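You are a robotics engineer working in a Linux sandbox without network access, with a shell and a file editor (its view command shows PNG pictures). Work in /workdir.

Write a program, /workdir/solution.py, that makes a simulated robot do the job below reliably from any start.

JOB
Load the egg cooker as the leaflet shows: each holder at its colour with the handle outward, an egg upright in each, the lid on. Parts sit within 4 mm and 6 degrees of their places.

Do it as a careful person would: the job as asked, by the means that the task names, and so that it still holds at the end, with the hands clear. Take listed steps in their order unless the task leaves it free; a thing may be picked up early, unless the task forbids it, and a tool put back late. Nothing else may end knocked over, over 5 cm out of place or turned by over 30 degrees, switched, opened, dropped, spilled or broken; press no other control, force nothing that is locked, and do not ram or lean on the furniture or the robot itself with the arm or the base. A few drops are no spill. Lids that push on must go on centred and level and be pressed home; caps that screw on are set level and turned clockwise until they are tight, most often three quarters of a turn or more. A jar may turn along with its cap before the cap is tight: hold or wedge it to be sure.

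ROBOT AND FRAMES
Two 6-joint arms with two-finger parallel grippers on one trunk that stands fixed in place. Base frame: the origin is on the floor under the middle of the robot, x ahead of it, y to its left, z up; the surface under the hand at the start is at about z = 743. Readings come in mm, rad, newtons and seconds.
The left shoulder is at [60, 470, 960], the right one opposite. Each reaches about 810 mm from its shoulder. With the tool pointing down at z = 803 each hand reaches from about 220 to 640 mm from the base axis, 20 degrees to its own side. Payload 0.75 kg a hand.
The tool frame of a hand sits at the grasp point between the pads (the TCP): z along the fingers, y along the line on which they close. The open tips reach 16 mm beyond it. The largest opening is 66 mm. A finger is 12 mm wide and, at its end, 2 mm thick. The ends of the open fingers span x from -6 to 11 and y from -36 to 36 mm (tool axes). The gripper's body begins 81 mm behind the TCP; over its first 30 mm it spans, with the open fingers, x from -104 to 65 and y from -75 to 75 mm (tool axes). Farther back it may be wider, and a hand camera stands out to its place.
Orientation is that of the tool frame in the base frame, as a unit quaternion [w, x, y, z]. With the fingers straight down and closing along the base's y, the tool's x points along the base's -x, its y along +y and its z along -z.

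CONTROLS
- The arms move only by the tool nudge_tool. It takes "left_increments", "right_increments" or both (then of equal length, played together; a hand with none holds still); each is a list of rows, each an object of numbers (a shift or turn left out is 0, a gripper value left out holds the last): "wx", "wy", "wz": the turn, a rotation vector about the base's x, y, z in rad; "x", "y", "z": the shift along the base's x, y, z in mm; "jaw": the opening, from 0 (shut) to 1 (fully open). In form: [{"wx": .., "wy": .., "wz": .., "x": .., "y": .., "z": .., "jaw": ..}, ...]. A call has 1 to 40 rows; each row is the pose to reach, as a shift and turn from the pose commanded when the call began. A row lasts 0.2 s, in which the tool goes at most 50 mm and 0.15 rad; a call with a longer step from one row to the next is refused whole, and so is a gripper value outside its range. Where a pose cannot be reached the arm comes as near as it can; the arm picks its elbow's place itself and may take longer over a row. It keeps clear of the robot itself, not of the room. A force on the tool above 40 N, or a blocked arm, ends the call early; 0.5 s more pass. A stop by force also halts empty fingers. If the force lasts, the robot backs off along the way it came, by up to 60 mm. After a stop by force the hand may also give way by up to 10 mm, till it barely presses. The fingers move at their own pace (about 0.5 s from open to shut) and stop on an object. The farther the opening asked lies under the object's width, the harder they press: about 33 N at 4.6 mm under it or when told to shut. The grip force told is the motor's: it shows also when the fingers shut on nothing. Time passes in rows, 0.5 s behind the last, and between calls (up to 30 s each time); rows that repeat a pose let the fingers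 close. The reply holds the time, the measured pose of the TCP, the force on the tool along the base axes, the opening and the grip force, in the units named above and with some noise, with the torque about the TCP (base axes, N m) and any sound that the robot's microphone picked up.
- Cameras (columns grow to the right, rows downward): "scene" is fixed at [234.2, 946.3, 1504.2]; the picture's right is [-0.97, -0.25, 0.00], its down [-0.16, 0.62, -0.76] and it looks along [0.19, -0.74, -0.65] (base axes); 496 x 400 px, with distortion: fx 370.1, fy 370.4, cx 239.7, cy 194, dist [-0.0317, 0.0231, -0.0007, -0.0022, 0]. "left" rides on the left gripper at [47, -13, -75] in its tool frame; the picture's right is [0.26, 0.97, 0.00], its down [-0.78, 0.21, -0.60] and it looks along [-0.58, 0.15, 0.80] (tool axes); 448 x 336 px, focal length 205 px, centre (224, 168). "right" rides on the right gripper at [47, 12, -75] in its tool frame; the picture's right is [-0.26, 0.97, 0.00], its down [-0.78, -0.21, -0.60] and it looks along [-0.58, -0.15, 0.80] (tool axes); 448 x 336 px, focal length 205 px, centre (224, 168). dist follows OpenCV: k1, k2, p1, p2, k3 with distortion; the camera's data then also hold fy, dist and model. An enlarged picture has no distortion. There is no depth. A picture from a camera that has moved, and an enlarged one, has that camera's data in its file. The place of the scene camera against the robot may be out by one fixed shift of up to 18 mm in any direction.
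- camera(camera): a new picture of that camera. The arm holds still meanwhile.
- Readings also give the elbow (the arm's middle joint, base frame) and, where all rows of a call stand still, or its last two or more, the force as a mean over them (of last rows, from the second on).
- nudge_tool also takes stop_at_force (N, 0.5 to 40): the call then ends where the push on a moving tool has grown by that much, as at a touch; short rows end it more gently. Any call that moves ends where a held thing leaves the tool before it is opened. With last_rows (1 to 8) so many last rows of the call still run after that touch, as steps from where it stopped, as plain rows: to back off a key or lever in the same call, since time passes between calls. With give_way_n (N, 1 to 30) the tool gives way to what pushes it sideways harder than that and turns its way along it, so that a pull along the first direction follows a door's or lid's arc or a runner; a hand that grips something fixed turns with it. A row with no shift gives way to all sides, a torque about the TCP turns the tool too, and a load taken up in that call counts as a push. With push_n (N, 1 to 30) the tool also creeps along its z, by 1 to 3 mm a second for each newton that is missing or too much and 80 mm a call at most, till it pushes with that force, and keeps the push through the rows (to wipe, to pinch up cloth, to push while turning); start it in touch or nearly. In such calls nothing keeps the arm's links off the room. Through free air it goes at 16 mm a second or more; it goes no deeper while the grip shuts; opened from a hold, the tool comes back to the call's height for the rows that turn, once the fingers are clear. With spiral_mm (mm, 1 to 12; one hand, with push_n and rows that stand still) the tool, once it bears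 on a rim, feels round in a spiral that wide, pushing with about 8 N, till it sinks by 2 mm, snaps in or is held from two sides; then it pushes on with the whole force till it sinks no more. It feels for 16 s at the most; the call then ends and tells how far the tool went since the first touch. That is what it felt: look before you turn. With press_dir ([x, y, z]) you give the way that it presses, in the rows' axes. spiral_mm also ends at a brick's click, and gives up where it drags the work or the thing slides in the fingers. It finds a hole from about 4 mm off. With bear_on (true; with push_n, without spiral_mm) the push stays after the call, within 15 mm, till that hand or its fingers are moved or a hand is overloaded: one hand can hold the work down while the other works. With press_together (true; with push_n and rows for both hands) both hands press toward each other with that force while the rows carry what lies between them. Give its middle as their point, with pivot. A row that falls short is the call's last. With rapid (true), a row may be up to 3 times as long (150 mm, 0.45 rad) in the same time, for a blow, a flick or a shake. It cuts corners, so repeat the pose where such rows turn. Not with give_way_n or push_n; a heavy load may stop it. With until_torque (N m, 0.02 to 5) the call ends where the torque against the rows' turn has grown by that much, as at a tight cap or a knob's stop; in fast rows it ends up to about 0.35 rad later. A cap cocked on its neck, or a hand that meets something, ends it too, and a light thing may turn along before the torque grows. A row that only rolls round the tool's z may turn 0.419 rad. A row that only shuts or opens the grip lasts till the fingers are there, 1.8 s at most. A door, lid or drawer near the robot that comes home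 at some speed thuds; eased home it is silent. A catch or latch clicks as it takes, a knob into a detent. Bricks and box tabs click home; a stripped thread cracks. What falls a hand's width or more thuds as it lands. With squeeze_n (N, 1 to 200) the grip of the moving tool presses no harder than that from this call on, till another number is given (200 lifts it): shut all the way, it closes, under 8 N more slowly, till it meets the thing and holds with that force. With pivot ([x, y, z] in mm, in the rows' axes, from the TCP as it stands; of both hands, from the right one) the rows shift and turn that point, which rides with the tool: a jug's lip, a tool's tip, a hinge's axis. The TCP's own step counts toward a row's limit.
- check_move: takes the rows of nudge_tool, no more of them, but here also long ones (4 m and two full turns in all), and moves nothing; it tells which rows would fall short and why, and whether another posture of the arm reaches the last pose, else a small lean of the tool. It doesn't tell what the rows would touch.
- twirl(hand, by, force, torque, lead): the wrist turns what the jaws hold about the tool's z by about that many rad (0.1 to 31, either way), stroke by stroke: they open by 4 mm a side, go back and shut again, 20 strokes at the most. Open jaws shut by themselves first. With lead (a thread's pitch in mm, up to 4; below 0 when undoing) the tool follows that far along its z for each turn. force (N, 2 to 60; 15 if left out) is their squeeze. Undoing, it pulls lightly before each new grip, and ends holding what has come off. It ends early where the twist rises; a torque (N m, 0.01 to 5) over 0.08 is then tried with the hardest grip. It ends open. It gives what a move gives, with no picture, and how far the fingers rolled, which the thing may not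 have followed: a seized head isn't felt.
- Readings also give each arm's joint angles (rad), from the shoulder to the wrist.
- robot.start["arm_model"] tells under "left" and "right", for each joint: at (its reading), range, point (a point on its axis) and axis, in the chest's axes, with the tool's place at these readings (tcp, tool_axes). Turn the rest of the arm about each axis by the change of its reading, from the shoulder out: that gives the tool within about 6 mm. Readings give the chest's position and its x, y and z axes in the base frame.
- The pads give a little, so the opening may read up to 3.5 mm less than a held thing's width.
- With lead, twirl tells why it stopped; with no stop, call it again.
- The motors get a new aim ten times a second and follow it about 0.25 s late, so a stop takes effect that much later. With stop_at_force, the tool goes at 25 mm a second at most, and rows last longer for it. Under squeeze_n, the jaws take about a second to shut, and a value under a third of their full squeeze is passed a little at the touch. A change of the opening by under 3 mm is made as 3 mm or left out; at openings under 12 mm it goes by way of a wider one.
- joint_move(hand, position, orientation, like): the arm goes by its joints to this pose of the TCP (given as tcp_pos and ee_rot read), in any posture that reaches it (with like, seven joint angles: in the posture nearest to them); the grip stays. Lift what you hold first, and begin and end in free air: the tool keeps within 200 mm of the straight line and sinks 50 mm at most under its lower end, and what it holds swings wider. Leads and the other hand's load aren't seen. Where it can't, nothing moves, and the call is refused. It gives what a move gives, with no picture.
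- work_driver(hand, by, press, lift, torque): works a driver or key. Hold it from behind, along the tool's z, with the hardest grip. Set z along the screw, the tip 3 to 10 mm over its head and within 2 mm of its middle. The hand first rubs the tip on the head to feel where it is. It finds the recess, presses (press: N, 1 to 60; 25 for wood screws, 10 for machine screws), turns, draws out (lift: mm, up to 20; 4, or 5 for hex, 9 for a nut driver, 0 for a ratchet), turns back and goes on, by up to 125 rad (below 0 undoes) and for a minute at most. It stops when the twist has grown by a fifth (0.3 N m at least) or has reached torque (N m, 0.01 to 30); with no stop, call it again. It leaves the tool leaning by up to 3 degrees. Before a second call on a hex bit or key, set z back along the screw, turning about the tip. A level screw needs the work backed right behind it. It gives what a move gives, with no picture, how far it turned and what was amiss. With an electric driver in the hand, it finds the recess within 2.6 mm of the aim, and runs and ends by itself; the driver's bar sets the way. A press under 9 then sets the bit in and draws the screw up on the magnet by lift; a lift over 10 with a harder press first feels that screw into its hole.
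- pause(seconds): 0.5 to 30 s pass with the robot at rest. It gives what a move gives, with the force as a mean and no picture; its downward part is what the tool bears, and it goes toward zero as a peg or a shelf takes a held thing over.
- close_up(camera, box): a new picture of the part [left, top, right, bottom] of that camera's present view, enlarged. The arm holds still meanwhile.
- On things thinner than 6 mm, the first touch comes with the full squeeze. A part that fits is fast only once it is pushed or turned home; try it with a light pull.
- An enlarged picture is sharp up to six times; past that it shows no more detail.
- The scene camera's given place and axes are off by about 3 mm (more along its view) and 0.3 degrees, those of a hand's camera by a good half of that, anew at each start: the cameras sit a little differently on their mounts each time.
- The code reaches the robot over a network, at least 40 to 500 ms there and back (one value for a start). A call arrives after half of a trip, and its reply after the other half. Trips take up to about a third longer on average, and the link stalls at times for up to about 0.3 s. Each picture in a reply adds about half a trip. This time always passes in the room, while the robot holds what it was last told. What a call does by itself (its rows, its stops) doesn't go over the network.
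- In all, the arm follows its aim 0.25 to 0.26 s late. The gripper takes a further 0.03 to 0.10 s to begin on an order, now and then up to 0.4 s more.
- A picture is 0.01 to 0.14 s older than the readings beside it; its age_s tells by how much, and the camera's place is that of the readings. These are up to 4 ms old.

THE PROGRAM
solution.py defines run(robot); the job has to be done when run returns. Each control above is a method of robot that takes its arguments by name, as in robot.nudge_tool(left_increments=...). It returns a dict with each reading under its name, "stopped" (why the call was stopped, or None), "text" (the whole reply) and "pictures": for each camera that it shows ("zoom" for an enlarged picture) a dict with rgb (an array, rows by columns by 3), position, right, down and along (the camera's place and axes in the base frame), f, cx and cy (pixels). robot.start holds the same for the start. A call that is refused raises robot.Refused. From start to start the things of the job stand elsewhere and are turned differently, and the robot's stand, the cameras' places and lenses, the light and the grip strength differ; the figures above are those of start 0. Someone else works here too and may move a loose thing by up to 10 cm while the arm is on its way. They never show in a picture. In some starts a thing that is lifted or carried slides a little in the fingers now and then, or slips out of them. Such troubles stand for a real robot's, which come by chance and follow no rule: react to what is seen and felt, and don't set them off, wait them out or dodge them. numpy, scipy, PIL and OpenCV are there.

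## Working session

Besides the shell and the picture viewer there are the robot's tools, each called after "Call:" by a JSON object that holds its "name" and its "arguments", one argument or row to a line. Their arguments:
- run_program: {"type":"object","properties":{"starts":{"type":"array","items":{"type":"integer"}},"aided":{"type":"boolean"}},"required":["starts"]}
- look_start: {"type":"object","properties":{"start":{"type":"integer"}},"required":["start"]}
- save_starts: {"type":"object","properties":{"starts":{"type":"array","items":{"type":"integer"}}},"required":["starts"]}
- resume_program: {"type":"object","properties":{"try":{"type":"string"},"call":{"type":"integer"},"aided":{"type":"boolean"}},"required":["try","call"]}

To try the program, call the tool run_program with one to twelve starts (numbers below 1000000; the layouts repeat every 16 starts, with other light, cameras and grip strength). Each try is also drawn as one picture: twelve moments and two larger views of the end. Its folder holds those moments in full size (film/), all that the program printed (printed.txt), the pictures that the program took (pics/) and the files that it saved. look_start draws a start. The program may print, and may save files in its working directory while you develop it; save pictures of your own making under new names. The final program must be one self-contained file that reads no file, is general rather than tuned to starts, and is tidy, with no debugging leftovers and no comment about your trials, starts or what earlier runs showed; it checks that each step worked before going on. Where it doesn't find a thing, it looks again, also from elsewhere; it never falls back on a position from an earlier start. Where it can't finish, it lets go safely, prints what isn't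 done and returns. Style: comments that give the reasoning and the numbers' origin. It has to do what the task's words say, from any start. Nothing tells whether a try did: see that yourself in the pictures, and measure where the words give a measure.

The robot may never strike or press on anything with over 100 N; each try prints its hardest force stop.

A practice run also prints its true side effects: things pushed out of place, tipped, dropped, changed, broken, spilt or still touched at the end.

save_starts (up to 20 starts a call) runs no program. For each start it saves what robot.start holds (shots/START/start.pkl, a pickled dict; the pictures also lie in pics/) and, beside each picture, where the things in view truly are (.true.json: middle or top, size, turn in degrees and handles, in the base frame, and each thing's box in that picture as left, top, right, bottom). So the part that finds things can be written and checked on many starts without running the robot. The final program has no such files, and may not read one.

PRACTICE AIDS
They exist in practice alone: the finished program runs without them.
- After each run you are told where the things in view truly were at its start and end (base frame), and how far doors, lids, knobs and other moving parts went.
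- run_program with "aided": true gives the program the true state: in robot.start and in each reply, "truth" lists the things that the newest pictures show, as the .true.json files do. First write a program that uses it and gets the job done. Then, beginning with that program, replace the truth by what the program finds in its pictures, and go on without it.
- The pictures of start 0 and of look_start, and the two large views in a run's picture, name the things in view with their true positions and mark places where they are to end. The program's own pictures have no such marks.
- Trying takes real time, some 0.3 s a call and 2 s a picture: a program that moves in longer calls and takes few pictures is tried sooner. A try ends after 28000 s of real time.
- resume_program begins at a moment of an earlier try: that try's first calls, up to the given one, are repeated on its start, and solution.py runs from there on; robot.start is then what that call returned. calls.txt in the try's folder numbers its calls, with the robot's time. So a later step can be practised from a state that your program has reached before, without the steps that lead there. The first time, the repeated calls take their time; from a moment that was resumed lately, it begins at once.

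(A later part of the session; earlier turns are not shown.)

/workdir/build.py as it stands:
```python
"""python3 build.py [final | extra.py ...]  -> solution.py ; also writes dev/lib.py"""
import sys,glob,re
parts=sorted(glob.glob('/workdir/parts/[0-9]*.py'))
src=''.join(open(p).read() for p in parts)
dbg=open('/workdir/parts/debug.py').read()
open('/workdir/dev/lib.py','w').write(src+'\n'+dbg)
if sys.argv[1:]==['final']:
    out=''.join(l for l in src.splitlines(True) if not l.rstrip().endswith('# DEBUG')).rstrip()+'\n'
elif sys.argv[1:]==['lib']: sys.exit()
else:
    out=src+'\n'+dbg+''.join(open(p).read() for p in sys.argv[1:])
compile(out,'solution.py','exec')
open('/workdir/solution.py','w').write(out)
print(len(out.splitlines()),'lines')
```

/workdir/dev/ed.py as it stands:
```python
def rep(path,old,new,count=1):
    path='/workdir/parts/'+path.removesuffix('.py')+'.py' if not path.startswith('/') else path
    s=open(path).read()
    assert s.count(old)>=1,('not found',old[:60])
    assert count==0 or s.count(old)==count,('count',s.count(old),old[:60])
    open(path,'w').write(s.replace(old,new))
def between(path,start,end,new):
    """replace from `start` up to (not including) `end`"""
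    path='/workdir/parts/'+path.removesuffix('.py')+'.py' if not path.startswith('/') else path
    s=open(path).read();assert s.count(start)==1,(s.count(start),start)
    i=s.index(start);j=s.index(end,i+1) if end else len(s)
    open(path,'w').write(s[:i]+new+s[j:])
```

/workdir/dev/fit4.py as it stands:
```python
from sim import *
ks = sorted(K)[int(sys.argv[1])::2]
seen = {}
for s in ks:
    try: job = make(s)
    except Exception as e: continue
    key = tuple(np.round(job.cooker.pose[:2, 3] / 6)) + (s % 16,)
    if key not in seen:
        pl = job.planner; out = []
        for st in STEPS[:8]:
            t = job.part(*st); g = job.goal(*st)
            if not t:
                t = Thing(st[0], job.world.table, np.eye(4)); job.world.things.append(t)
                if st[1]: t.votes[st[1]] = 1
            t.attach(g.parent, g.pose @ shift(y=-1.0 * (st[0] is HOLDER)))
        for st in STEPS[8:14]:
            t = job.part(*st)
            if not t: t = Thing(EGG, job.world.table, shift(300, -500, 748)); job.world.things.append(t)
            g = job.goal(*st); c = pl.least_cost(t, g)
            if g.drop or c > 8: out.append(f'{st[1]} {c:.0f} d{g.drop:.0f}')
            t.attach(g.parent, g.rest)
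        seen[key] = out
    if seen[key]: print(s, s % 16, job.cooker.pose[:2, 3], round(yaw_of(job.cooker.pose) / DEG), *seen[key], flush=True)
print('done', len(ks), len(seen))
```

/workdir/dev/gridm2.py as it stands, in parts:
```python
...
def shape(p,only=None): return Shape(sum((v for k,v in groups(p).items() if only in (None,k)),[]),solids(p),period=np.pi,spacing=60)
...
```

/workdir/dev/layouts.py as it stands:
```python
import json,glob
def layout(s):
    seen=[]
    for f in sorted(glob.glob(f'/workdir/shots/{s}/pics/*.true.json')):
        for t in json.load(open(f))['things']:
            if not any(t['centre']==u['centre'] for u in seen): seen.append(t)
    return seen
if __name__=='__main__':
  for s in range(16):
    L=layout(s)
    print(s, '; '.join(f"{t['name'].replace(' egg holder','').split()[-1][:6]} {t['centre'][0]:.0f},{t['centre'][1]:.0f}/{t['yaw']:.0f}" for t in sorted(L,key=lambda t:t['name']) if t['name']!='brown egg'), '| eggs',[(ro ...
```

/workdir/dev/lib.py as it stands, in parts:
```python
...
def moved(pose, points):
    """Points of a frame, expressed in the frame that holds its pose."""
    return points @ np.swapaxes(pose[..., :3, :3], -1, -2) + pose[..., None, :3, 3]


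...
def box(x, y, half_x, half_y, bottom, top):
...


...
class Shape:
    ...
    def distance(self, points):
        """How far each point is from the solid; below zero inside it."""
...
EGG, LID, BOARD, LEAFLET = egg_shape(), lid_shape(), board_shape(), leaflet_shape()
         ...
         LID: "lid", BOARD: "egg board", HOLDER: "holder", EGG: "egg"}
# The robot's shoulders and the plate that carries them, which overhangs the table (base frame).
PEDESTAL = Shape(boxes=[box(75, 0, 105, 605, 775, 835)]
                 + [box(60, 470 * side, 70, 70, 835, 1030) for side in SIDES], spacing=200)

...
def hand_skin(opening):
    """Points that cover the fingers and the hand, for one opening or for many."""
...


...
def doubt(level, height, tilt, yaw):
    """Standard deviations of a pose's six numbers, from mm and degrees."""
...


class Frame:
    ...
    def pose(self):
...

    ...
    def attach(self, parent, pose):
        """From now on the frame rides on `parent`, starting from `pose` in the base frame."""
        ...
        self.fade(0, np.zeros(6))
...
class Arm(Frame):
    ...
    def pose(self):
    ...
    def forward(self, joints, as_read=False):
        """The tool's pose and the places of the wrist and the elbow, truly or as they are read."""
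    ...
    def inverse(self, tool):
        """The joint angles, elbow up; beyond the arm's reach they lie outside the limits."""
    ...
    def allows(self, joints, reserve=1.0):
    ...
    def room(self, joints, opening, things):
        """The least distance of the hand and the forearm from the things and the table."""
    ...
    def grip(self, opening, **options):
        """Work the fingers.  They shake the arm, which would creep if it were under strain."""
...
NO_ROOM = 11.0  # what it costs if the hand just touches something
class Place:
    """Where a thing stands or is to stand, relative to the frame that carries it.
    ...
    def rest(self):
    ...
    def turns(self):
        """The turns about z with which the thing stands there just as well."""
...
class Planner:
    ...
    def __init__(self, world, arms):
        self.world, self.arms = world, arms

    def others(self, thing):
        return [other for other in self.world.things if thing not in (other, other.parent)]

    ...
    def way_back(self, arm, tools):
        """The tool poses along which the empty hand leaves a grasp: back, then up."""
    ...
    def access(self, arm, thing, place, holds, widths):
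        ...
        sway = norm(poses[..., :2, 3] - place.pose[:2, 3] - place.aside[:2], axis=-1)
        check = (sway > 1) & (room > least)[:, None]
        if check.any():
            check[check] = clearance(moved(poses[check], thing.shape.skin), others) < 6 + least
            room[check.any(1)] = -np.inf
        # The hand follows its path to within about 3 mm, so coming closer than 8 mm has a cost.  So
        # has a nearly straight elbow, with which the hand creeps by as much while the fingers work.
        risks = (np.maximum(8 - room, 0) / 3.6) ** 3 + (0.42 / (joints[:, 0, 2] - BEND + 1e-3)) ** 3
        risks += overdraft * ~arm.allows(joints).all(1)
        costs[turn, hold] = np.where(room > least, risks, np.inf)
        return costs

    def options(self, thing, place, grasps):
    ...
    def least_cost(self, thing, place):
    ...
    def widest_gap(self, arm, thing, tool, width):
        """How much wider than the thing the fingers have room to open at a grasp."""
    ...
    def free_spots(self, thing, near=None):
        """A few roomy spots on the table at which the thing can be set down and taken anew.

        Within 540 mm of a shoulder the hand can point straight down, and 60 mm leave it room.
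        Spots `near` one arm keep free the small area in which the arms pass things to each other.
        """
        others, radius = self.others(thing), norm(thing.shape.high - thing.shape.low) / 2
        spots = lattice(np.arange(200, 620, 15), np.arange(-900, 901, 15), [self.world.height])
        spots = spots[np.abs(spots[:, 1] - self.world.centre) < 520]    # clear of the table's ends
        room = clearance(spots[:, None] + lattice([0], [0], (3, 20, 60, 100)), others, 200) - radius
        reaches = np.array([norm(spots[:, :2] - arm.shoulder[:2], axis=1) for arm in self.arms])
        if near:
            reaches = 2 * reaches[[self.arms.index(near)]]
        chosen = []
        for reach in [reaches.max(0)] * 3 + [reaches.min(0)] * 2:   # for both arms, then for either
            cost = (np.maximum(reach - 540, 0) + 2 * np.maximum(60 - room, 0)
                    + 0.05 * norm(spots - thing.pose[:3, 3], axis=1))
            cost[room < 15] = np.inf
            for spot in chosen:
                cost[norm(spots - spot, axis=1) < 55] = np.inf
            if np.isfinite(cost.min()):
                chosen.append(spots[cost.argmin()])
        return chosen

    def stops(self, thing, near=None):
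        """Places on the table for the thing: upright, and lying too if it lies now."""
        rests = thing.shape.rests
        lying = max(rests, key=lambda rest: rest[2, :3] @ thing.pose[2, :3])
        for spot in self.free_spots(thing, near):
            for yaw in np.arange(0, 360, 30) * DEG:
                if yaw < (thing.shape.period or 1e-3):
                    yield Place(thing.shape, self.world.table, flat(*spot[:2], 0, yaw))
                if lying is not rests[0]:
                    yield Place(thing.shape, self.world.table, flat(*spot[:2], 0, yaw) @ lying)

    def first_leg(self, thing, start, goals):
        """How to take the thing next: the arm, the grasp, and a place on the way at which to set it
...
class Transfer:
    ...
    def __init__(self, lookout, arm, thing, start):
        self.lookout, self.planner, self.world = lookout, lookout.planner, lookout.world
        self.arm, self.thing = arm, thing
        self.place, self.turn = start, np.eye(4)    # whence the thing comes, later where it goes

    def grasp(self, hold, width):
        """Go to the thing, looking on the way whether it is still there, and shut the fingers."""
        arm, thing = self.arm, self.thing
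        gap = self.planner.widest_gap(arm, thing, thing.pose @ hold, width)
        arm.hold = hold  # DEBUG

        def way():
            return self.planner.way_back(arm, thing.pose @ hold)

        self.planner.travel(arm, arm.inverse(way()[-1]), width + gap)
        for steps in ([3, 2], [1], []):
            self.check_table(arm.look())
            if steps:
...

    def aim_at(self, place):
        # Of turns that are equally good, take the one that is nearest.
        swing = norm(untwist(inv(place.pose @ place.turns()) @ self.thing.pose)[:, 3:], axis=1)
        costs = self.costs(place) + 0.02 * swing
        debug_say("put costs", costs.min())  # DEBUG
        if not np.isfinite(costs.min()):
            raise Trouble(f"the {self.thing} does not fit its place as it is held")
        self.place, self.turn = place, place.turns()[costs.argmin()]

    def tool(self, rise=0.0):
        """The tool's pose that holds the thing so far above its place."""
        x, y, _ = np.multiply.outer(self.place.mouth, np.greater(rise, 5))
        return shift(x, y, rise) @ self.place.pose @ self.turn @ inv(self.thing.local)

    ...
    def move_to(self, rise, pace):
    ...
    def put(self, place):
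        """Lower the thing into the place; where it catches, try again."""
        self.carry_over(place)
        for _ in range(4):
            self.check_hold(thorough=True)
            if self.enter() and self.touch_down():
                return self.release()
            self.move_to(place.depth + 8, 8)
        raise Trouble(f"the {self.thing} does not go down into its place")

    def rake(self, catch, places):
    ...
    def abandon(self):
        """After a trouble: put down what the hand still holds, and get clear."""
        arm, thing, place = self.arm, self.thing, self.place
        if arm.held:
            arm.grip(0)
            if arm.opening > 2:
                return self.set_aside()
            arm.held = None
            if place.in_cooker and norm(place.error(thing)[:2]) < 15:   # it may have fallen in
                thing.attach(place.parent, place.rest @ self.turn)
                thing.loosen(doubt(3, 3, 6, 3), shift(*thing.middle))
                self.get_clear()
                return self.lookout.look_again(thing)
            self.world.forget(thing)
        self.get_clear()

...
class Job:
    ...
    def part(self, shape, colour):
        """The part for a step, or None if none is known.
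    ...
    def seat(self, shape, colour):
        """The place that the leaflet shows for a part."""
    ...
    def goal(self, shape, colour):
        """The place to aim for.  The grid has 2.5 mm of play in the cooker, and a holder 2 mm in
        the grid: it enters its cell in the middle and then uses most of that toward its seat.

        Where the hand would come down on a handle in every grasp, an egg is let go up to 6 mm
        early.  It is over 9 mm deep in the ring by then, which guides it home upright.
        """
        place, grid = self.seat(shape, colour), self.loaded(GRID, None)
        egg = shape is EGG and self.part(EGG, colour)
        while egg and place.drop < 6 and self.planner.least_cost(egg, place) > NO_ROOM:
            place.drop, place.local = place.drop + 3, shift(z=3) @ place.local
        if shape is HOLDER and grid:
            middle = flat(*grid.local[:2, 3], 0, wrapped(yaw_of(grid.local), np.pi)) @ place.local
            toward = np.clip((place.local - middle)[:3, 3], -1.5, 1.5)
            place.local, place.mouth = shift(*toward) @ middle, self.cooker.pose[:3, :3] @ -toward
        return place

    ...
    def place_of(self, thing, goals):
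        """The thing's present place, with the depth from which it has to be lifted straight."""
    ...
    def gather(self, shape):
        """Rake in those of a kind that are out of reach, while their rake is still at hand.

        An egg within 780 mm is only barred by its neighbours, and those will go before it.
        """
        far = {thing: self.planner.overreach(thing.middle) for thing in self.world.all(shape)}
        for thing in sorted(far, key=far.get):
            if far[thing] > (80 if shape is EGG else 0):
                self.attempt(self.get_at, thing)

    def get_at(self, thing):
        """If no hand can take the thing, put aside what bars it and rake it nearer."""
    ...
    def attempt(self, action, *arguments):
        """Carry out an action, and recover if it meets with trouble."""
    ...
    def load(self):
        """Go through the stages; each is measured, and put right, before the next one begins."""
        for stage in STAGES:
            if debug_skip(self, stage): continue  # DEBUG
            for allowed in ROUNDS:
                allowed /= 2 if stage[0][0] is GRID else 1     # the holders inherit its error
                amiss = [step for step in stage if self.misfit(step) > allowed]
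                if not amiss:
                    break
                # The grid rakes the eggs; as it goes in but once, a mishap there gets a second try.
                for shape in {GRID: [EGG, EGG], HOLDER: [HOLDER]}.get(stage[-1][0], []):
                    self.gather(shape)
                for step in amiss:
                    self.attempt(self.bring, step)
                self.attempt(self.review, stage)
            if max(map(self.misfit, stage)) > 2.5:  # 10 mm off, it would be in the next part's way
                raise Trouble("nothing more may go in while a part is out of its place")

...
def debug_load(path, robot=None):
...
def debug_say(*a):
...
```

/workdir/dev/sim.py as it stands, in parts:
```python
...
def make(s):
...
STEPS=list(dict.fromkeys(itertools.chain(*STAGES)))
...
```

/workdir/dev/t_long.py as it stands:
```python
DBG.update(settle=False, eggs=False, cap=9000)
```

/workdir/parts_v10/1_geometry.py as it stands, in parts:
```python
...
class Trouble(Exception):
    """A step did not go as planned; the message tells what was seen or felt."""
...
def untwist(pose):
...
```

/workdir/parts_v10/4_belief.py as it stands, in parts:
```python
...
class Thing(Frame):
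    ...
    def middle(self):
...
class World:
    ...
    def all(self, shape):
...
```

```bash
cd /workdir/dev && cat > fit6.py <<'EOF'
from sim import *
job = debug_load('/workdir/runs/056_start50002/job28.pkl'); pl = job.planner
thing = min(job.world.all(EGG), key=lambda e: norm(e.middle[:2]-(245,-422))); goal = job.goal(EGG, 'green'); start = job.place_of(thing, [goal])
arm, g, stop = pl.first_leg(thing, start, [goal])
tool = thing.pose @ g['pose']; print(tool.round(2))
j = arm.inverse(pl.way_back(arm, tool)); print(j.round(2).tolist(), arm.room(j, 66, []), arm.room(j, 55, []))
pts = moved(tool, hand_skin(66)); d = PEDESTAL.distance(pts); print(pts[d.argsort()[:5]], np.sort(d)[:5])
t2 = arm.forward(j[1]-arm.belief.errors[arm.slot], as_read=True)[0]; print(t2)
pts = moved(t2, hand_skin(66)); d = PEDESTAL.distance(pts); print(pts[d.argsort()[:5]], np.sort(d)[:5])
EOF
OMP_NUM_THREADS=1 python3 fit6.py 2>&1 | cut -c1-320; sed -n 335,357p ../parts/4_belief.py; grep -l "meet the robot" ../runs/*/log.txt ../runs/*/printed.txt
```

```text
[[   0.7    0.7   -0.   243.9]
 [   0.7   -0.7    0.  -421. ]
 [   0.    -0.    -1.   784.7]
 [   0.     0.     0.     1. ]]
[[0.23, 0.03, 2.7, 0.05, 0.42, 2.54], [0.22, -0.07, 2.69, 0.04, 0.53, 2.55], [0.22, -0.18, 2.67, 0.03, 0.66, 2.55], [0.22, -0.35, 2.59, 0.02, 0.9, 2.56], [0.22, -0.5, 2.43, 0.02, 1.21, 2.57]] [ 5.8 11.3 13.9 13.9 16.6] [ 8.4 13.8 13.9 13.9 16.6]
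[[ 185.8 -398.   830.2]
 [ 182.8 -399.4  840.2]
 [ 190.  -397.1  820.2]
 [ 143.8 -484.8  876.8]
 [ 143.8 -485.2  899.3]] [ 5.8  5.9 10.  13.8 13.8]
[[   0.7    0.7    0.   248.3]
 [   0.7   -0.7    0.  -422.1]
 [   0.    -0.    -1.   804.8]
 [   0.     0.     0.     1. ]]
[[ 140.9 -483.8  937.7]
 [ 141.5 -483.   915.2]
 [ 142.1 -482.1  892.7]
 [ 194.8 -396.   839.4]
 [ 190.2 -396.8  849.2]] [10.9 11.5 12.1 15.4 17.5]
            return False
        self.things.append(thing)
        debug_say("found", thing, thing.middle, round(tilt_of(thing.pose) / DEG))  # DEBUG
        return True


def clearance(points, things, limit=25.0):
    """For each set of points, its least distance from the things' solids, up to `limit`."""
    flat_points = points.reshape(-1, 3)
    x, y, z = columns = np.ascontiguousarray(flat_points.T, np.float32)
    lowest, highest = columns.min(1), columns.max(1)
    nearest = np.full(len(flat_points), limit, np.float32)
    for shape, pose in [(thing.shape, thing.pose) for thing in things] + [(PEDESTAL, np.eye(4))]:
        corners = moved(pose, shape.corners)
        low, high = corners.min(0) - limit, corners.max(0) + limit
        if (low < highest).all() and (high > lowest).all():
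            near = np.flatnonzero((z < high[2]) & (x > low[0]) & (x < high[0])
                                  & (y > low[1]) & (y < high[1]))
            nearest[near] = np.minimum(nearest[near],
                                       shape.distance(moved(inv(pose), flat_points[near])))
    return nearest.reshape(points.shape[:-1]).min(-1)


../runs/027_start10/log.txt
../runs/027_start11/log.txt
../runs/027_start15/log.txt
../runs/056_start50002/log.txt
```

```bash
cd /workdir && python3 - <<'EOF'
import sys; sys.path.insert(0,'dev')
from ed import *
rep('6_plan','''        rests = thing.shape.rests
        lying = max(rests, key=lambda rest: rest[2, :3] @ thing.pose[2, :3])
''','''        rests, turns = thing.shape.rests, Place(thing.shape, thing.parent, thing.local).turns()
        lying = max(rests, key=lambda rest: ((rest @ turns)[:, 2, :3] @ thing.pose[2, :3]).max())
''')
rep('6_plan','''        if near:
            reaches = 2 * reaches[[self.arms.index(near)]]
''','''        room[reaches.min(0) < 260] = 0      # the hand would be in its own shoulder's way
        if near:
            reaches = reaches[[self.arms.index(near)]] + 200
''')
rep('2_shapes','''# The robot's shoulders and the plate that carries them, which overhangs the table (base frame).
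''','''# The robot's shoulders, with the margin that it keeps round them, and the plate that carries them,
# which overhangs the table (base frame).
''')
rep('2_shapes','box(60, 470 * side, 70, 70, 835, 1030)','box(60, 470 * side, 85, 85, 835, 1030)')
rep('6_plan','''        self.world, self.arms = world, arms

    def others''','''        self.world, self.arms = world, arms
        self.failures = []      # tool poses at which taking or leaving a thing went wrong

    def others''')
rep('6_plan','''        risks += overdraft * ~arm.allows(joints).all(1)
''','''        risks += overdraft * ~arm.allows(joints).all(1)
        for failure in self.failures:   # a second try should differ by some 20 mm or 15 degrees
            risks += 3 * (norm(untwist(inv(failure) @ up[:, 0]) / doubt(20, 20, 15, 15), axis=1) < 1)
''')
rep('8_transfer','''        self.place, self.turn = start, np.eye(4)    # whence the thing comes, later where it goes
''','''        self.place, self.turn = start, np.eye(4)    # whence the thing comes, later where it goes
        self.aim = None                             # the tool's pose there
''')
rep('8_transfer','''        gap = self.planner.widest_gap(arm, thing, thing.pose @ hold, width)
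''','''        self.aim = thing.pose @ hold
        gap = self.planner.widest_gap(arm, thing, self.aim, width)
''')
between('8_transfer','    def aim_at(self, place):','    def tool(self','''    def aim_at(self, place, most=np.inf):
        """Choose the thing's turn at the place: the nearest of the good ones within `most` rad."""
        swing = norm(untwist(inv(place.pose @ place.turns()) @ self.thing.pose)[:, 3:], axis=1)
        costs = np.where(swing < most, self.costs(place) + 0.02 * swing, np.inf)
        debug_say("put costs", costs.min())  # DEBUG
        turn = place.turns()[costs.argmin()]
        self.aim = place.pose @ turn @ inv(self.thing.local)
        if not np.isfinite(costs.min()):
            raise Trouble(f"the {self.thing} does not fit its place as it is held")
        self.place, self.turn = place, turn

''')
rep('8_transfer','''        arm, thing, place = self.arm, self.thing, self.place
        if arm.held:
            arm.grip(0)
''','''        arm, thing, place = self.arm, self.thing, self.place
        self.planner.failures.append(self.aim)
        if arm.held:
            arm.grip(0)
''')
EOF
grep -n "def untwist" -A10 parts/1_geometry.py; grep -n "def doubt" -A5 parts/*.py; cat /tmp/f0.txt /tmp/f1.txt | sort -k2,2n -k3
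```

```text
43:def untwist(pose):
44-    return np.concatenate([pose[..., :3, 3],
45-                           Rotation.from_matrix(pose[..., :3, :3]).as_rotvec()], -1)
46-
47-
48-def shift(x=0.0, y=0.0, z=0.0):
49-    offset = np.stack(np.broadcast_arrays(x, y, z), -1)
50-    poses = np.tile(np.eye(4), offset.shape[:-1] + (1, 1))
51-    poses[..., :3, 3] = offset
52-    return poses
53-
parts/4_belief.py:33:def doubt(level, height, tilt, yaw):
parts/4_belief.py-34-    """Standard deviations of a pose's six numbers, from mm and degrees."""
parts/4_belief.py-35-    return np.array([level, level, height, tilt * DEG, tilt * DEG, yaw * DEG])
parts/4_belief.py-36-
parts/4_belief.py-37-
parts/4_belief.py-38-class Frame:
34 2 [551.8  40. ] -92 black 12 d6 blue 10 d0 green 15 d6 red 11 d3
18 2 [554.8 140. ] -92 green 10 d0
2 2 [554.8 140. ] -92 green 10 d0
19 3 [520.6  65.2] -82 green 9 d6 red 9 d0
3 3 [520.6  65.2] -82 green 9 d6 red 9 d0
55 7 [602.6 148.8] -94 black 10 d0 green 11 d6 red 9 d3
7 7 [602.6 148.8] -94 black 10 d0 green 11 d6 red 9 d3
10 10 [556.1 102.3] -103 green 9 d6 red 11 d0
26 10 [556.1 102.3] -103 green 9 d6 red 11 d0
27 11 [505.3  25.4] -93 black 10 d0 green 10 d6 red 9 d3
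11 11 [559.3 122.4] -93 green 10 d6 red 9 d0
12 12 [558.9 158. ] -94 green 9 d0
28 12 [558.9 158. ] -94 green 9 d0
13 13 [546.5  94.4] -94 green 10 d6 red 9 d0
29 13 [546.5  94.4] -94 green 10 d6 red 9 d0
14 14 [534.5  49.9] -91 black 9 d3 green 13 d6 red 9 d3
30 14 [534.5  49.9] -91 black 9 d3 green 13 d6 red 9 d3
15 15 [530.5  86.3] -90 green 9 d6 red 9 d0
31 15 [530.5  86.3] -90 green 9 d6 red 9 d0
```

```bash
cd /workdir && python3 - <<'EOF'
import sys; sys.path.insert(0,'dev')
from ed import *
rep('8_transfer','''            self.move_to(place.depth + 8, 8)
        raise''','''            self.move_to(place.depth + 8, 8)
            self.aim_at(place, 0.1)     # catching may have turned it in the fingers
        raise''')
EOF
grep -H "^END" runs/0[3-5]*/printed.txt | sed 's/runs\///; s/printed.txt:END offset//' | grep -o "^[0-9_a-z]*\|egg:[^ ]*" | paste - - | tail -50; echo; for d in runs/04[0-5]* runs/05[3-6]*; do grep -v "fit#" $d/log.txt 2>/dev/null | awk -v d=$d '/bring the egg/{b=$7" d"$9} /plan egg.*goal/{p=$0; sub(/.*leave/,"",p); sub(/->.*goal/,"",p); g=1} /put costs/{c=$4} /\] left /{ if(g && c>6) print substr(d,6), b, p, "put", int(c), $0; g=0}' ; done | cut -c1-260 | tail -60
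```

```text
033_start11	egg:1.7/1,0.7/2,1.4/2,2.4/2,0.1/1,1.1/1
033_start15	egg:0.2/1,1.6/0,1.2/1,1.9/1,0.9/1,1.1/1
033_start17	egg:2.2/2,0.1/1,1.4/1,1.7/0,0.9/0,0.1/2
033_start20	egg:0.3/1,0.6/2,0.7/2,0.8/2,1.5/2,0.8/1
033_start22	egg:0.8/2,1.5/1,0.3/1,0.8/2,0.2/1,1.5/3
033_start24	egg:0.5/2,1.1/1,1.2/1,0.5/2,1.5/1,1.5/1
033_start28	egg:1.0/1,1.6/1,0.5/1,2.6/1,2.8/1,0.6/4
033_start29	egg:0.5/2,0.1/2,0.8/2,1.5/2,0.3/2,0.9/0
033_start3	egg:1.1/2,0.5/2,0.7/1,2.0/1,1.6/0,2.0/3
034_start15	egg:
034_start23	egg:
034_start7	egg:1.0/0,1.1/2,2.0/2,0.6/1,0.8/1,0.3/0
036_start15	egg:2.2/1,0.8/1,1.3/2,1.1/2,0.5/2
036_start18	egg:0.9/1,0.4/11,3.8/2,0.1/1,2.0/4
036_start23	egg:0.0/1,0.9/0,1.0/1,1.9/3,1.8/2,1.7/1
036_start40000	egg:
036_start40001	egg:1.9/0,0.2/1,0.1/2,1.0/1,0.2/1,1.2/0
036_start40004	egg:1.1/4,1.3/2,1.7/1,1.4/1,0.5/1,0.4/1
036_start40006	egg:1.1/0,1.2/1,1.8/0,1.4/0,1.8/1,0.6/0
036_start40009	egg:1.5/1,0.3/1,0.8/0,1.2/1,1.0/0,1.5/1
036_start40010	egg:0.6/0,1.3/1,2.6/0,2.5/0,0.5/0,1.0/2
036_start500007	egg:1.3/2,1.2/2,2.0/1,1.2/1,0.6/1
041_start18	egg:0.6/2,0.2/1,0.6/1
042_start500007	egg:0.7/1,1.0/0,0.4/1,2.0/1,1.0/0
042_start50002	egg:
042_start60001	egg:0.4/1,0.9/1,2.0/2,1.2/2,0.8/1,0.9/0
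042_start60009	egg:0.8/1,1.4/0,0.1/2,1.8/1,0.9/1,1.1/0
053_start810005	egg:0.8/1,0.9/1,1.7/1,0.1/2,1.1/1,1.5/1
053_start810005	egg:0.8/1,0.9/1,1.7/1,0.1/2,1.1/1,1.5/1

040_start15   [13.6  inf]  lean/roll [-5.5 24. ] w 44.44 tips [-0.2 -0.6 27.4] 1 put 13 [2720] left True [ 0.1  0.3  0.6  0.6  1.7 -0. ] est [491.3  16.7 821.7] tilt 1.5 truth [([488.0, 18.0, 820.0], 4, -98.0)]
042_start500007   [9.1 inf]  lean/roll [ -0. -12.] w 43.0 tips [ 0.  -0.4 23.5] 1 put 24 [2619] left True [-0.3 -0.3  0.3  2.2  0.3 -0. ] est [558.2 183.6 826.6] tilt 2.1 truth [([556.0, 187.0, 826.0], 1, -90.0)]
042_start60009   [4.2 inf]  lean/roll [ 5.8 15. ] w 43.5625 tips [ 0.2 -0.4 27.4] 1 put 6 [1849] left True [ 0.2 -0.1  0.6  1.1  0.7 -0. ] est [449.8 177.4 815.7] tilt 1.3 truth [([448.0, 174.0, 814.0], 0, 15.0)]
045_start810011   [10.1 15.2]  lean/roll [-17.1 -18. ] w 43.81 tips [-0.5  0.4 27.4] 6 put 13 [1417] left True [-0.2  0.5  1.   1.6 -0.1  0. ] 
045_start810011   [18.9 16.5]  lean/roll [-12.  -3.] w 41.51 tips [-0.9  0.2 32.9] 6 put 17 [1779] left True [-0.1 -0.6  0.7  1.9  1.1 -0. ] 
045_start810011   [10.3  inf]  lean/roll [-0.  9.] w 43.2025 tips [ 0.  -0.2 27.5] 1 put 10 [2113] left True [ 0.3 -0.1  0.5  1.2  0.9 -0. ] 
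045_start810012   [9.2 inf]  lean/roll [  5.6 -21. ] w 44.1025 tips [ 0.2  0.5 27.4] 1 put 6 [1880] left True [-0.6  0.1  0.6  0.1 -1.6  0. ] 
045_start810013   [14.2  inf]  lean/roll [11.9  6. ] w 41.5775 tips [ 0.9 -0.4 32.9] 6 put 15 [1691] left True [-0.1 -0.1  0.3 -0.2 -0.8 -0. ] 
045_start810013   [9.1 inf]  lean/roll [6. 6.] w 42.64 tips [ 0.3 -0.3 30.5] 1 put 7 [1994] left True [ 0.1 -0.4  0.2  1.3 -0.1  0. ] 
054_start50048 green d6.0  [11.9  inf]  lean/roll [-17.9  -6. ] w 40.64 tips [-1.5  0.5 34.2] 6 put 7 [3077] left True [ 0.3 -0.3 -5.8  0.6  1.2 -0. ] 
054_start50048 red d0.0  [8.8 inf]  lean/roll [6. 6.] w 42.64 tips [ 0.3 -0.3 30.5] 1 put 6 [3372] left True [ 0.2 -0.5  0.2  2.3  0.3 -0. ] 
056_start300031 black d6.0  [39.3 21.9]  lean/roll [-28.4 -18. ] w 42.2975 tips [-2.1  1.1 32.3] 6 put 18 [1598] left True [ 0.   0.4 -5.2 -0.9  0.1  0. ] 
056_start300031 white d6.0  [8.8 inf]  lean/roll [35.1 12. ] w 43.36 tips [ 0.9 -0.3 27.2] 1 put 10 [1772] left True [ 0.1  0.5 -5.5 -0.8  0.6  0. ] 
056_start300031 blue d6.0  [10.3  inf]  lean/roll [-17.1  18. ] w 43.81 tips [-0.5 -0.4 27.4] 1 put 12 [1925] left True [ 0.5  0.1 -5.6  2.3  2.5 -0.1] 
056_start300031 green d6.0  [ inf 18.9]  lean/roll [-30.   0.] w 40.55 tips [-2.5  0.  33.8] 6 put 15 [2019] left True [-0.8  0.7 -3.3 -3.9 -5.  -0.2] 
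056_start300031 red d3.0  [12.6  inf]  lean/roll [-24.   0.] w 41.4875 tips [-1.7  0.  32.6] 6 put 14 [2370] left True [-0.1 -0.4 -2.3  0.9 -1.6  0. ] 
056_start300031 blue d6.0  [9.5 inf]  lean/roll [ 17.6 -12. ] w 40.91 tips [ 1.5  1.  34.2] 6 put 7 [2464] left True [ 0.   0.2 -5.9 -0.3  0.1  0. ] 
056_start500007 red d0.0  [7.5 inf]  lean/roll [ 5.9 12. ] w 43.36 tips [ 0.2 -0.3 27.5] 1 put 15 [3428] left True [ 0.6 -0.2  0.7  2.1  1.7 -0. ] 
056_start50002 black d6.0  [21.6  inf]  lean/roll [-48.   0.] w 39.3875 tips [-4.3  0.  34.1] 6 put 9 [3246] left True [ 0.1  0.1 -4.8 -0.2 -0.5 -0. ] 
056_start50002 white d0.0  [10.2  inf]  lean/roll [-29.8  -6. ] w 43.0 tips [ 1.  -0.2 23.8] 1 put 16 [4342] left True [ 0.3  0.   0.6  1.5  0.3 -0. ] 
056_start920015 black d3.0  [ inf 10.6]  lean/roll [29.8  6. ] w 42.64 tips [ 1.5 -0.3 30.1] 1 put 17 [1207] left True [-0.2 -0.3 -2.9  0.3 -0.7  0. ] 
056_start920015 blue d6.0  [inf 9.5]  lean/roll [-41.9  -3. ] w 42.5725 tips [-2.   0.1 29.7] 1 put 10 [1790] left True [ 0.   0.3 -5.3  0.9  0.5 -0. ] 
056_start920015 green d6.0  [inf 9.9]  lean/roll [-11.9  -6. ] w 41.5775 tips [-0.9  0.4 32.9] 6 put 8 [1942] left True [-0.  -0.2 -5.7  0.8  0.9 -0. ] 
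056_start920015 red d6.0  [ inf 17.9]  lean/roll [-35.9   3. ] w 40.5725 tips [-2.9 -0.2 33.5] 6 put 27 [2157] left False [-0.  0. -6.  0. -0. -0.] 
056_start920015 black d0.0  [ inf 10.1]  lean/roll [-17.8  -9. ] w 41.69 tips [-1.3  0.6 32.7] 6 put 11 [2267] left True [ 0.2  0.5  0.6  0.5  0.8 -0. ] 
```

```bash
cd /workdir && pkill -f fit4.py; python3 - <<'EOF'
import sys; sys.path.insert(0,'dev')
from ed import *
rep('9_job','self.planner.least_cost(egg, place) > NO_ROOM:','self.planner.least_cost(egg, place) > 1.5 * NO_ROOM:')
rep('9_job','''            if far[thing] > (80 if shape is EGG else 0):
                self.attempt(self.get_at, thing)
''','''            if far[thing] > (80 if shape is EGG else 0):
                for _ in range(2):      # left where it is, it would bar those behind it
                    self.attempt(self.get_at, thing)
''')
rep('9_job','''                # The grid rakes the eggs; as it goes in but once, a mishap there gets a second try.
''','''                # The grid rakes the eggs; as it goes in but once, they are gone through twice.
''')
EOF
awk 'length>100 && !/DEBUG/' parts/[0-9]*; python3 build.py lib; cat > dev/fit7.py <<'EOF'
from sim import *
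for s in map(int, sys.argv[1:]):
    job = make(s); pl = job.planner
    for st in STEPS[:8]:
        t = job.part(*st); g = job.goal(*st); t.attach(g.parent, g.pose)
    alone = [pl.least_cost(job.part(*st), job.seat(*st)) for st in STEPS[8:14]]
    for st in STEPS[8:14]:
        t = job.part(*st); g = job.seat(*st); t.attach(g.parent, g.pose)
    full = [pl.least_cost(job.part(*st), job.seat(*st)) for st in STEPS[8:14]]
    print(s, np.round(alone), np.round(full), flush=True)
EOF
cd dev && export OMP_NUM_THREADS=1 && (timeout 550 python3 fit7.py 34 14 300031 > /tmp/f0.txt 2>&1 & timeout 550 python3 fit7.py 300047 27 3 > /tmp/f1.txt 2>&1; wait); cat /tmp/f0.txt /tmp/f1.txt
```

```text
            risks += 3 * (norm(untwist(inv(failure) @ up[:, 0]) / doubt(20, 20, 15, 15), axis=1) < 1)
34 [12.  4. 12. 21.  3. 14.] [12.  4. 12. 21.  3. 14.]
14 [12.  2.  8. 15.  2. 13.] [12.  2.  8. 15.  2. 13.]
300031 [inf 14. 14. 21.  8. 14.] [inf 16. 14. 21.  8. 14.]
300047 [13.  5. 13. 14.  5. 23.] [13.  5. 13. 14.  5. 23.]
27 [11.  2.  7. 14.  2. 12.] [11.  2.  7. 14.  2. 12.]
3 [ 6.  2.  4. 15.  2.  9.] [ 6.  2.  4. 15.  2.  9.]
```

```bash
cd /workdir && python3 - <<'EOF'
import sys; sys.path.insert(0,'dev')
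from ed import *
rep('6_plan','''            risks += 3 * (norm(untwist(inv(failure) @ up[:, 0]) / doubt(20, 20, 15, 15), axis=1) < 1)
''','''            apart = untwist(inv(failure) @ tools[turn, hold]) / doubt(20, 20, 15, 15)
            risks += 3 * (norm(apart, axis=1) < 1)
''')
EOF
cp -r parts parts_v11; python3 build.py dev/t_long.py
```

```text
2510 lines
```

Call:
{"name": "run_program", "arguments": {
  "starts": [50002,500007,300031,34,300035,14],
  "aided": true
}}

```text
start 50002: the program ran to its end; ended at 3490 s after 1833 calls; force stops 0; side effects: none; picture: runs/057_start50002/film.png
truly, at the start (base frame, mm): element guard middle [410.0, 389.0, 765.0], turned 1.0 degrees; holder grid middle [830.0, 373.0, 774.0], turned -94.0 degrees; red egg holder middle [660.0, -241.0, 805.0], turned 75.0 degrees; brown egg middle [568.0, -329.0, 783.0], turned -94.0 degrees; yellow egg holder middle [446.0, -43.0, 805.0], turned 114.0 degrees; brown egg middle [564.0, -395.0, 783.0], turned -94.0 degrees; green egg holder middle [669.0, -156.0, 805.0], turned 97.0 degrees; brown egg middle [634.0, -334.0, 783.0], turned -94.0 degrees; blue egg holder middle [474.0, -275.0, 805.0], turned -109.0 degrees; brown egg middle [630.0, -400.0, 783.0], turned -94.0 degrees; white egg holder middle [543.0, -86.0, 805.0], turned -95.0 degrees; brown egg middle [821.0, -317.0, 777.0], turned -6.0 degrees; black egg holder middle [522.0, -188.0, 805.0], turned -48.0 degrees; brown egg middle [826.0, -382.0, 777.0], turned 101.0 degrees; cooker lid middle [789.0, 571.0, 764.0], turned 7.0 degrees
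truly, at the end (base frame, mm): element guard middle [601.0, 93.0, 795.0], turned 88.0 degrees; holder grid middle [601.0, 93.0, 816.0], turned -92.0 degrees; red egg holder middle [561.0, 164.0, 847.0], turned 89.0 degrees; brown egg middle [639.0, 93.0, 824.0], turned -66.0 degrees; yellow egg holder middle [558.0, 94.0, 847.0], turned 90.0 degrees; brown egg middle [637.0, 21.0, 824.0], turned -69.0 degrees; green egg holder middle [556.0, 26.0, 847.0], turned 88.0 degrees; brown egg middle [560.0, 26.0, 824.0], turned -28.0 degrees; blue egg holder middle [646.0, 161.0, 847.0], turned -92.0 degrees; brown egg middle [641.0, 161.0, 824.0], turned 7.0 degrees; white egg holder middle [643.0, 93.0, 847.0], turned -92.0 degrees; brown egg middle [565.0, 164.0, 824.0], turned 91.0 degrees; black egg holder middle [641.0, 21.0, 847.0], turned -92.0 degrees; brown egg middle [562.0, 94.0, 824.0], turned 52.0 degrees; cooker lid middle [602.0, 92.0, 868.0], turned -93.0 degrees
The egg cooker is loaded.
END offset [ 2.8 -2.  -0.1] guard:0.2/0 grid:0.2/0 holder:1.8/0,2.6/0,1.3/0,2.2/0,1.0/0,1.7/0 egg:0.9/3,1.8/1,1.3/4,2.0/8,0.0/5,0.7/1 lid:1.2/0

start 500007: the program ran to its end; ended at 3878 s after 2137 calls; force stops 0; side effects: none; picture: runs/057_start500007/film.png
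truly, at the start (base frame, mm): element guard middle [433.0, 506.0, 767.0], turned 128.0 degrees; holder grid middle [815.0, 517.0, 776.0], turned -91.0 degrees; red egg holder middle [664.0, -88.0, 807.0], turned 68.0 degrees; brown egg middle [575.0, -168.0, 784.0], turned -93.0 degrees; yellow egg holder middle [465.0, 49.0, 807.0], turned 20.0 degrees; brown egg middle [527.0, -335.0, 778.0], turned 171.0 degrees; green egg holder middle [572.0, 75.0, 807.0], turned 85.0 degrees; brown egg middle [640.0, -172.0, 784.0], turned -93.0 degrees; blue egg holder middle [406.0, -34.0, 807.0], turned 173.0 degrees; brown egg middle [597.0, -324.0, 778.0], turned -124.0 degrees; white egg holder middle [754.0, 103.0, 807.0], turned -74.0 degrees; brown egg middle [706.0, -175.0, 784.0], turned -93.0 degrees; black egg holder middle [553.0, -20.0, 807.0], turned -117.0 degrees; brown egg middle [785.0, -164.0, 778.0], turned 15.0 degrees; cooker lid middle [577.0, 767.0, 766.0], turned 51.0 degrees
truly, at the end (base frame, mm): element guard middle [600.0, 254.0, 797.0], turned 87.0 degrees; holder grid middle [598.0, 253.0, 818.0], turned -94.0 degrees; red egg holder middle [559.0, 326.0, 849.0], turned 87.0 degrees; brown egg middle [554.0, 187.0, 826.0], turned 164.0 degrees; yellow egg holder middle [555.0, 257.0, 849.0], turned 88.0 degrees; brown egg middle [636.0, 251.0, 826.0], turned -113.0 degrees; green egg holder middle [550.0, 188.0, 849.0], turned 86.0 degrees; brown egg middle [559.0, 257.0, 826.0], turned 138.0 degrees; blue egg holder middle [645.0, 320.0, 849.0], turned -93.0 degrees; brown egg middle [640.0, 320.0, 826.0], turned -23.0 degrees; white egg holder middle [641.0, 251.0, 849.0], turned -93.0 degrees; brown egg middle [633.0, 182.0,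 826.0], turned 161.0 degrees; black egg holder middle [638.0, 182.0, 849.0], turned -94.0 degrees; brown egg middle [564.0, 325.0, 826.0], turned -85.0 degrees; cooker lid middle [600.0, 254.0, 870.0], turned 87.0 degrees
Trouble: the egg may have fallen over
Trouble: the egg does not fit its place as it is held
Trouble: the egg does not fit its place as it is held
Trouble: the egg does not fit its place as it is held
Trouble: the egg does not fit its place as it is held
The egg cooker is loaded.
END offset [-5.   2.7 -0.4] guard:1.8/0 grid:1.0/0 holder:0.5/0,1.1/0,1.7/0,1.3/0,0.9/0,0.8/0 egg:0.3/0,1.2/1,2.0/1,1.2/1,0.7/1,1.3/1 lid:1.9/0

start 300031: the program ran to its end; ended at 2571 s after 1320 calls; force stops 1, the hardest at 40 N; side effects: none; picture: runs/057_start300031/film.png
truly, at the start (base frame, mm): element guard middle [374.0, 303.0, 767.0], turned -129.0 degrees; holder grid middle [709.0, 325.0, 776.0], turned -88.0 degrees; red egg holder middle [658.0, -316.0, 807.0], turned 116.0 degrees; brown egg middle [517.0, -432.0, 784.0], turned -91.0 degrees; yellow egg holder middle [354.0, -83.0, 807.0], turned 113.0 degrees; brown egg middle [516.0, -498.0, 784.0], turned -91.0 degrees; green egg holder middle [686.0, -200.0, 807.0], turned 106.0 degrees; brown egg middle [583.0, -434.0, 784.0], turned -91.0 degrees; blue egg holder middle [397.0, -217.0, 807.0], turned -147.0 degrees; brown egg middle [582.0, -500.0, 784.0], turned -91.0 degrees; white egg holder middle [724.0, -92.0, 807.0], turned 60.0 degrees; brown egg middle [649.0, -436.0, 784.0], turned -91.0 degrees; black egg holder middle [538.0, -197.0, 807.0], turned 84.0 degrees; brown egg middle [760.0, -372.0, 778.0], turned -101.0 degrees; cooker lid middle [586.0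, 525.0, 766.0], turned -11.0 degrees
truly, at the end (base frame, mm): element guard middle [577.0, 37.0, 797.0], turned -91.0 degrees; holder grid middle [578.0, 35.0, 818.0], turned -91.0 degrees; red egg holder middle [537.0, 106.0, 849.0], turned 89.0 degrees; brown egg middle [617.0, 35.0, 826.0], turned -14.0 degrees; yellow egg holder middle [535.0, 35.0, 849.0], turned 92.0 degrees; brown egg middle [617.0, -34.0, 826.0], turned -70.0 degrees; green egg holder middle [533.0, -33.0, 849.0], turned 89.0 degrees; brown egg middle [538.0, -34.0, 826.0], turned -97.0 degrees; blue egg holder middle [623.0, 104.0, 849.0], turned -91.0 degrees; brown egg middle [618.0, 104.0, 826.0], turned -22.0 degrees; white egg holder middle [622.0, 36.0, 849.0], turned -90.0 degrees; brown egg middle [539.0, 36.0, 826.0], turned -19.0 degrees; black egg holder middle [622.0, -34.0, 849.0], turned -90.0 degrees; brown egg middle [541.0, 106.0, 826.0], turned 7.0 degrees; cooker lid middle [578.0, 35.0, 870.0], turned -91.0 degrees
Trouble: no hand can bring the element guard to its place
Trouble: no hand can bring the element guard to its place
Trouble: the left arm did not finish its move: stopped in row 6 (left hand): the force on the tool passed its limit at 40 N (the readings are from after the stop); the commanded pose is now the measured one
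The egg cooker is loaded.
END offset [-3.5  1.3 -0. ] guard:1.8/0 grid:0.5/0 holder:1.3/0,1.0/0,1.0/0,1.0/0,1.4/0,2.1/0 egg:1.3/4,0.1/3,1.1/0,0.2/4,0.0/6,1.2/1 lid:0.5/0

start 34: the program ran to its end; ended at 2216 s after 1182 calls; force stops 0; side effects: none; picture: runs/057_start34/film.png
truly, at the start (base frame, mm): element guard middle [358.0, 341.0, 748.0], turned 1.0 degrees; holder grid middle [779.0, 325.0, 757.0], turned -94.0 degrees; red egg holder middle [608.0, -290.0, 788.0], turned 75.0 degrees; brown egg middle [517.0, -377.0, 766.0], turned -94.0 degrees; yellow egg holder middle [394.0, -91.0, 788.0], turned 114.0 degrees; brown egg middle [512.0, -443.0, 766.0], turned -94.0 degrees; green egg holder middle [618.0, -204.0, 788.0], turned 97.0 degrees; brown egg middle [583.0, -382.0, 766.0], turned -94.0 degrees; blue egg holder middle [423.0, -323.0, 788.0], turned -109.0 degrees; brown egg middle [578.0, -448.0, 766.0], turned -94.0 degrees; white egg holder middle [491.0, -135.0, 788.0], turned -95.0 degrees; brown egg middle [770.0, -365.0, 760.0], turned -6.0 degrees; black egg holder middle [471.0, -236.0, 788.0], turned -48.0 degrees; brown egg middle [775.0, -431.0, 760.0], turned 101.0 degrees; cooker lid middle [737.0, 523.0, 747.0], turned 7.0 degrees
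truly, at the end (base frame, mm): element guard middle [550.0, 45.0, 778.0], turned 88.0 degrees; holder grid middle [549.0, 44.0, 799.0], turned -91.0 degrees; red egg holder middle [507.0, 114.0, 830.0], turned 89.0 degrees; brown egg middle [587.0, 44.0, 807.0], turned -79.0 degrees; yellow egg holder middle [505.0, 44.0, 830.0], turned 90.0 degrees; brown egg middle [586.0, -27.0, 807.0], turned -83.0 degrees; green egg holder middle [506.0, -24.0, 830.0], turned 89.0 degrees; brown egg middle [510.0, -24.0, 807.0], turned -131.0 degrees; blue egg holder middle [595.0, 113.0, 830.0], turned -91.0 degrees; brown egg middle [590.0, 113.0, 807.0], turned 20.0 degrees; white egg holder middle [592.0, 44.0, 830.0], turned -92.0 degrees; brown egg middle [512.0, 114.0, 807.0], turned -174.0 degrees; black egg holder middle [591.0, -27.0, 830.0], turned -92.0 degrees; brown egg middle [510.0, 44.0, 807.0], turned -114.0 degrees; cooker lid middle [552.0, 44.0, 851.0], turned -92.0 degrees
The egg cooker is loaded.
END offset [ 2.2  2.5 -0.2] guard:1.2/0 grid:0.3/0 holder:0.4/0,1.5/0,0.4/0,3.3/0,1.8/0,1.8/0 egg:0.4/0,1.4/1,0.3/1,2.3/3,1.6/0,1.6/0 lid:3.1/0

start 300035: the program ran to its end; ended at 2701 s after 1459 calls; force stops 0; side effects: none; picture: runs/057_start300035/film.png
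truly, at the start (base frame, mm): element guard middle [354.0, 292.0, 762.0], turned -110.0 degrees; holder grid middle [594.0, 407.0, 771.0], turned -111.0 degrees; red egg holder middle [679.0, -235.0, 802.0], turned 96.0 degrees; brown egg middle [625.0, -331.0, 779.0], turned -79.0 degrees; yellow egg holder middle [414.0, -35.0, 802.0], turned -179.0 degrees; brown egg middle [455.0, -380.0, 773.0], turned -95.0 degrees; green egg holder middle [663.0, -127.0, 802.0], turned 77.0 degrees; brown egg middle [690.0, -318.0, 779.0], turned -79.0 degrees; blue egg holder middle [395.0, -126.0, 802.0], turned 152.0 degrees; brown egg middle [703.0, -383.0, 779.0], turned -79.0 degrees; white egg holder middle [669.0, -37.0, 802.0], turned -170.0 degrees; brown egg middle [754.0, -305.0, 779.0], turned -79.0 degrees; black egg holder middle [521.0, -94.0, 802.0], turned -163.0 degrees; brown egg middle [768.0, -370.0, 779.0], turned -79.0 degrees; cooker lid middle [635.0, 619.0, 761.0], turned 13.0 degrees
truly, at the end (base frame, mm): element guard middle [559.0, 121.0, 792.0], turned -82.0 degrees; holder grid middle [558.0, 122.0, 813.0], turned -82.0 degrees; red egg holder middle [505.0, 186.0, 844.0], turned 98.0 degrees; brown egg middle [598.0, 126.0, 821.0], turned -21.0 degrees; yellow egg holder middle [515.0, 115.0, 844.0], turned 98.0 degrees; brown egg middle [605.0, 56.0, 821.0], turned -73.0 degrees; green egg holder middle [526.0, 45.0, 844.0], turned 98.0 degrees; brown egg middle [588.0, 195.0, 821.0], turned 85.0 degrees; blue egg holder middle [592.0, 196.0, 844.0], turned -82.0 degrees; brown egg middle [530.0, 46.0, 821.0], turned -6.0 degrees; white egg holder middle [602.0, 127.0, 844.0], turned -83.0 degrees; brown egg middle [519.0, 116.0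, 821.0], turned -26.0 degrees; black egg holder middle [610.0, 57.0, 844.0], turned -82.0 degrees; brown egg middle [509.0, 187.0, 821.0], turned 159.0 degrees; cooker lid middle [561.0, 120.0, 865.0], turned -82.0 degrees
Trouble: the left arm did not finish its move: stopped in row 13 (left hand): the held thing left the tool; the commanded pose is now the measured one
Trouble: the left arm did not finish its move: stopped in row 9 (left hand): the held thing left the tool; the commanded pose is now the measured one
The egg cooker is loaded.
END offset [ 0.9 -2.7 -0.4] guard:0.6/0 grid:1.3/0 holder:1.8/0,0.1/0,0.3/0,1.4/0,0.4/0,2.1/0 egg:2.0/3,1.0/1,0.9/1,0.4/3,1.1/1,2.6/3 lid:2.7/0

start 14: the program ran to its end; ended at 1976 s after 1177 calls; force stops 0; side effects: none; picture: runs/057_start14/film.png
truly, at the start (base frame, mm): element guard middle [364.0, 284.0, 757.0], turned -70.0 degrees; holder grid middle [762.0, 314.0, 766.0], turned -92.0 degrees; red egg holder middle [618.0, -294.0, 797.0], turned -62.0 degrees; brown egg middle [518.0, -374.0, 775.0], turned -91.0 degrees; yellow egg holder middle [422.0, -129.0, 797.0], turned -32.0 degrees; brown egg middle [516.0, -440.0, 775.0], turned -91.0 degrees; green egg holder middle [622.0, -204.0, 797.0], turned -16.0 degrees; brown egg middle [584.0, -376.0, 775.0], turned -91.0 degrees; blue egg holder middle [378.0, -326.0, 797.0], turned -149.0 degrees; brown egg middle [556.0, -554.0, 769.0], turned -81.0 degrees; white egg holder middle [523.0, -156.0, 797.0], turned -100.0 degrees; brown egg middle [650.0, -377.0, 775.0], turned -91.0 degrees; black egg holder middle [471.0, -280.0, 797.0], turned -129.0 degrees; brown egg middle [648.0, -443.0, 775.0], turned -91.0 degrees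; cooker lid middle [560.0, 519.0, 756.0], turned -99.0 degrees; egg board middle [583.0, -409.0, 750.0], turned -91.0 degrees
truly, at the end (base frame, mm): element guard middle [530.0, 48.0, 787.0], turned -92.0 degrees; holder grid middle [529.0, 47.0, 808.0], turned -91.0 degrees; red egg holder middle [489.0, 118.0, 839.0], turned 89.0 degrees; brown egg middle [567.0, 46.0, 816.0], turned -67.0 degrees; yellow egg holder middle [485.0, 47.0, 839.0], turned 90.0 degrees; brown egg middle [567.0, -25.0, 816.0], turned -56.0 degrees; green egg holder middle [486.0, -22.0, 839.0], turned 89.0 degrees; brown egg middle [490.0, -22.0, 816.0], turned -32.0 degrees; blue egg holder middle [574.0, 115.0, 839.0], turned -91.0 degrees; brown egg middle [570.0, 115.0, 816.0], turned 7.0 degrees; white egg holder middle [572.0, 46.0, 839.0], turned -92.0 degrees; brown egg middle [493.0, 117.0, 816.0], turned 31.0 degrees; black egg holder middle [571.0, -25.0, 839.0], turned -91.0 degrees; brown egg middle [490.0, 47.0, 816.0], turned -31.0 degrees; cooker lid middle [530.0, 48.0, 860.0], turned -91.0 degrees
The egg cooker is loaded.
END offset [-6.5 -2.7  0.4] guard:1.3/0 grid:0.2/0 holder:0.9/0,1.3/0,1.3/0,2.5/0,1.0/0,1.9/0 egg:1.1/0,1.2/1,0.9/1,1.5/1,0.9/2,1.3/3 lid:1.4/0
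```

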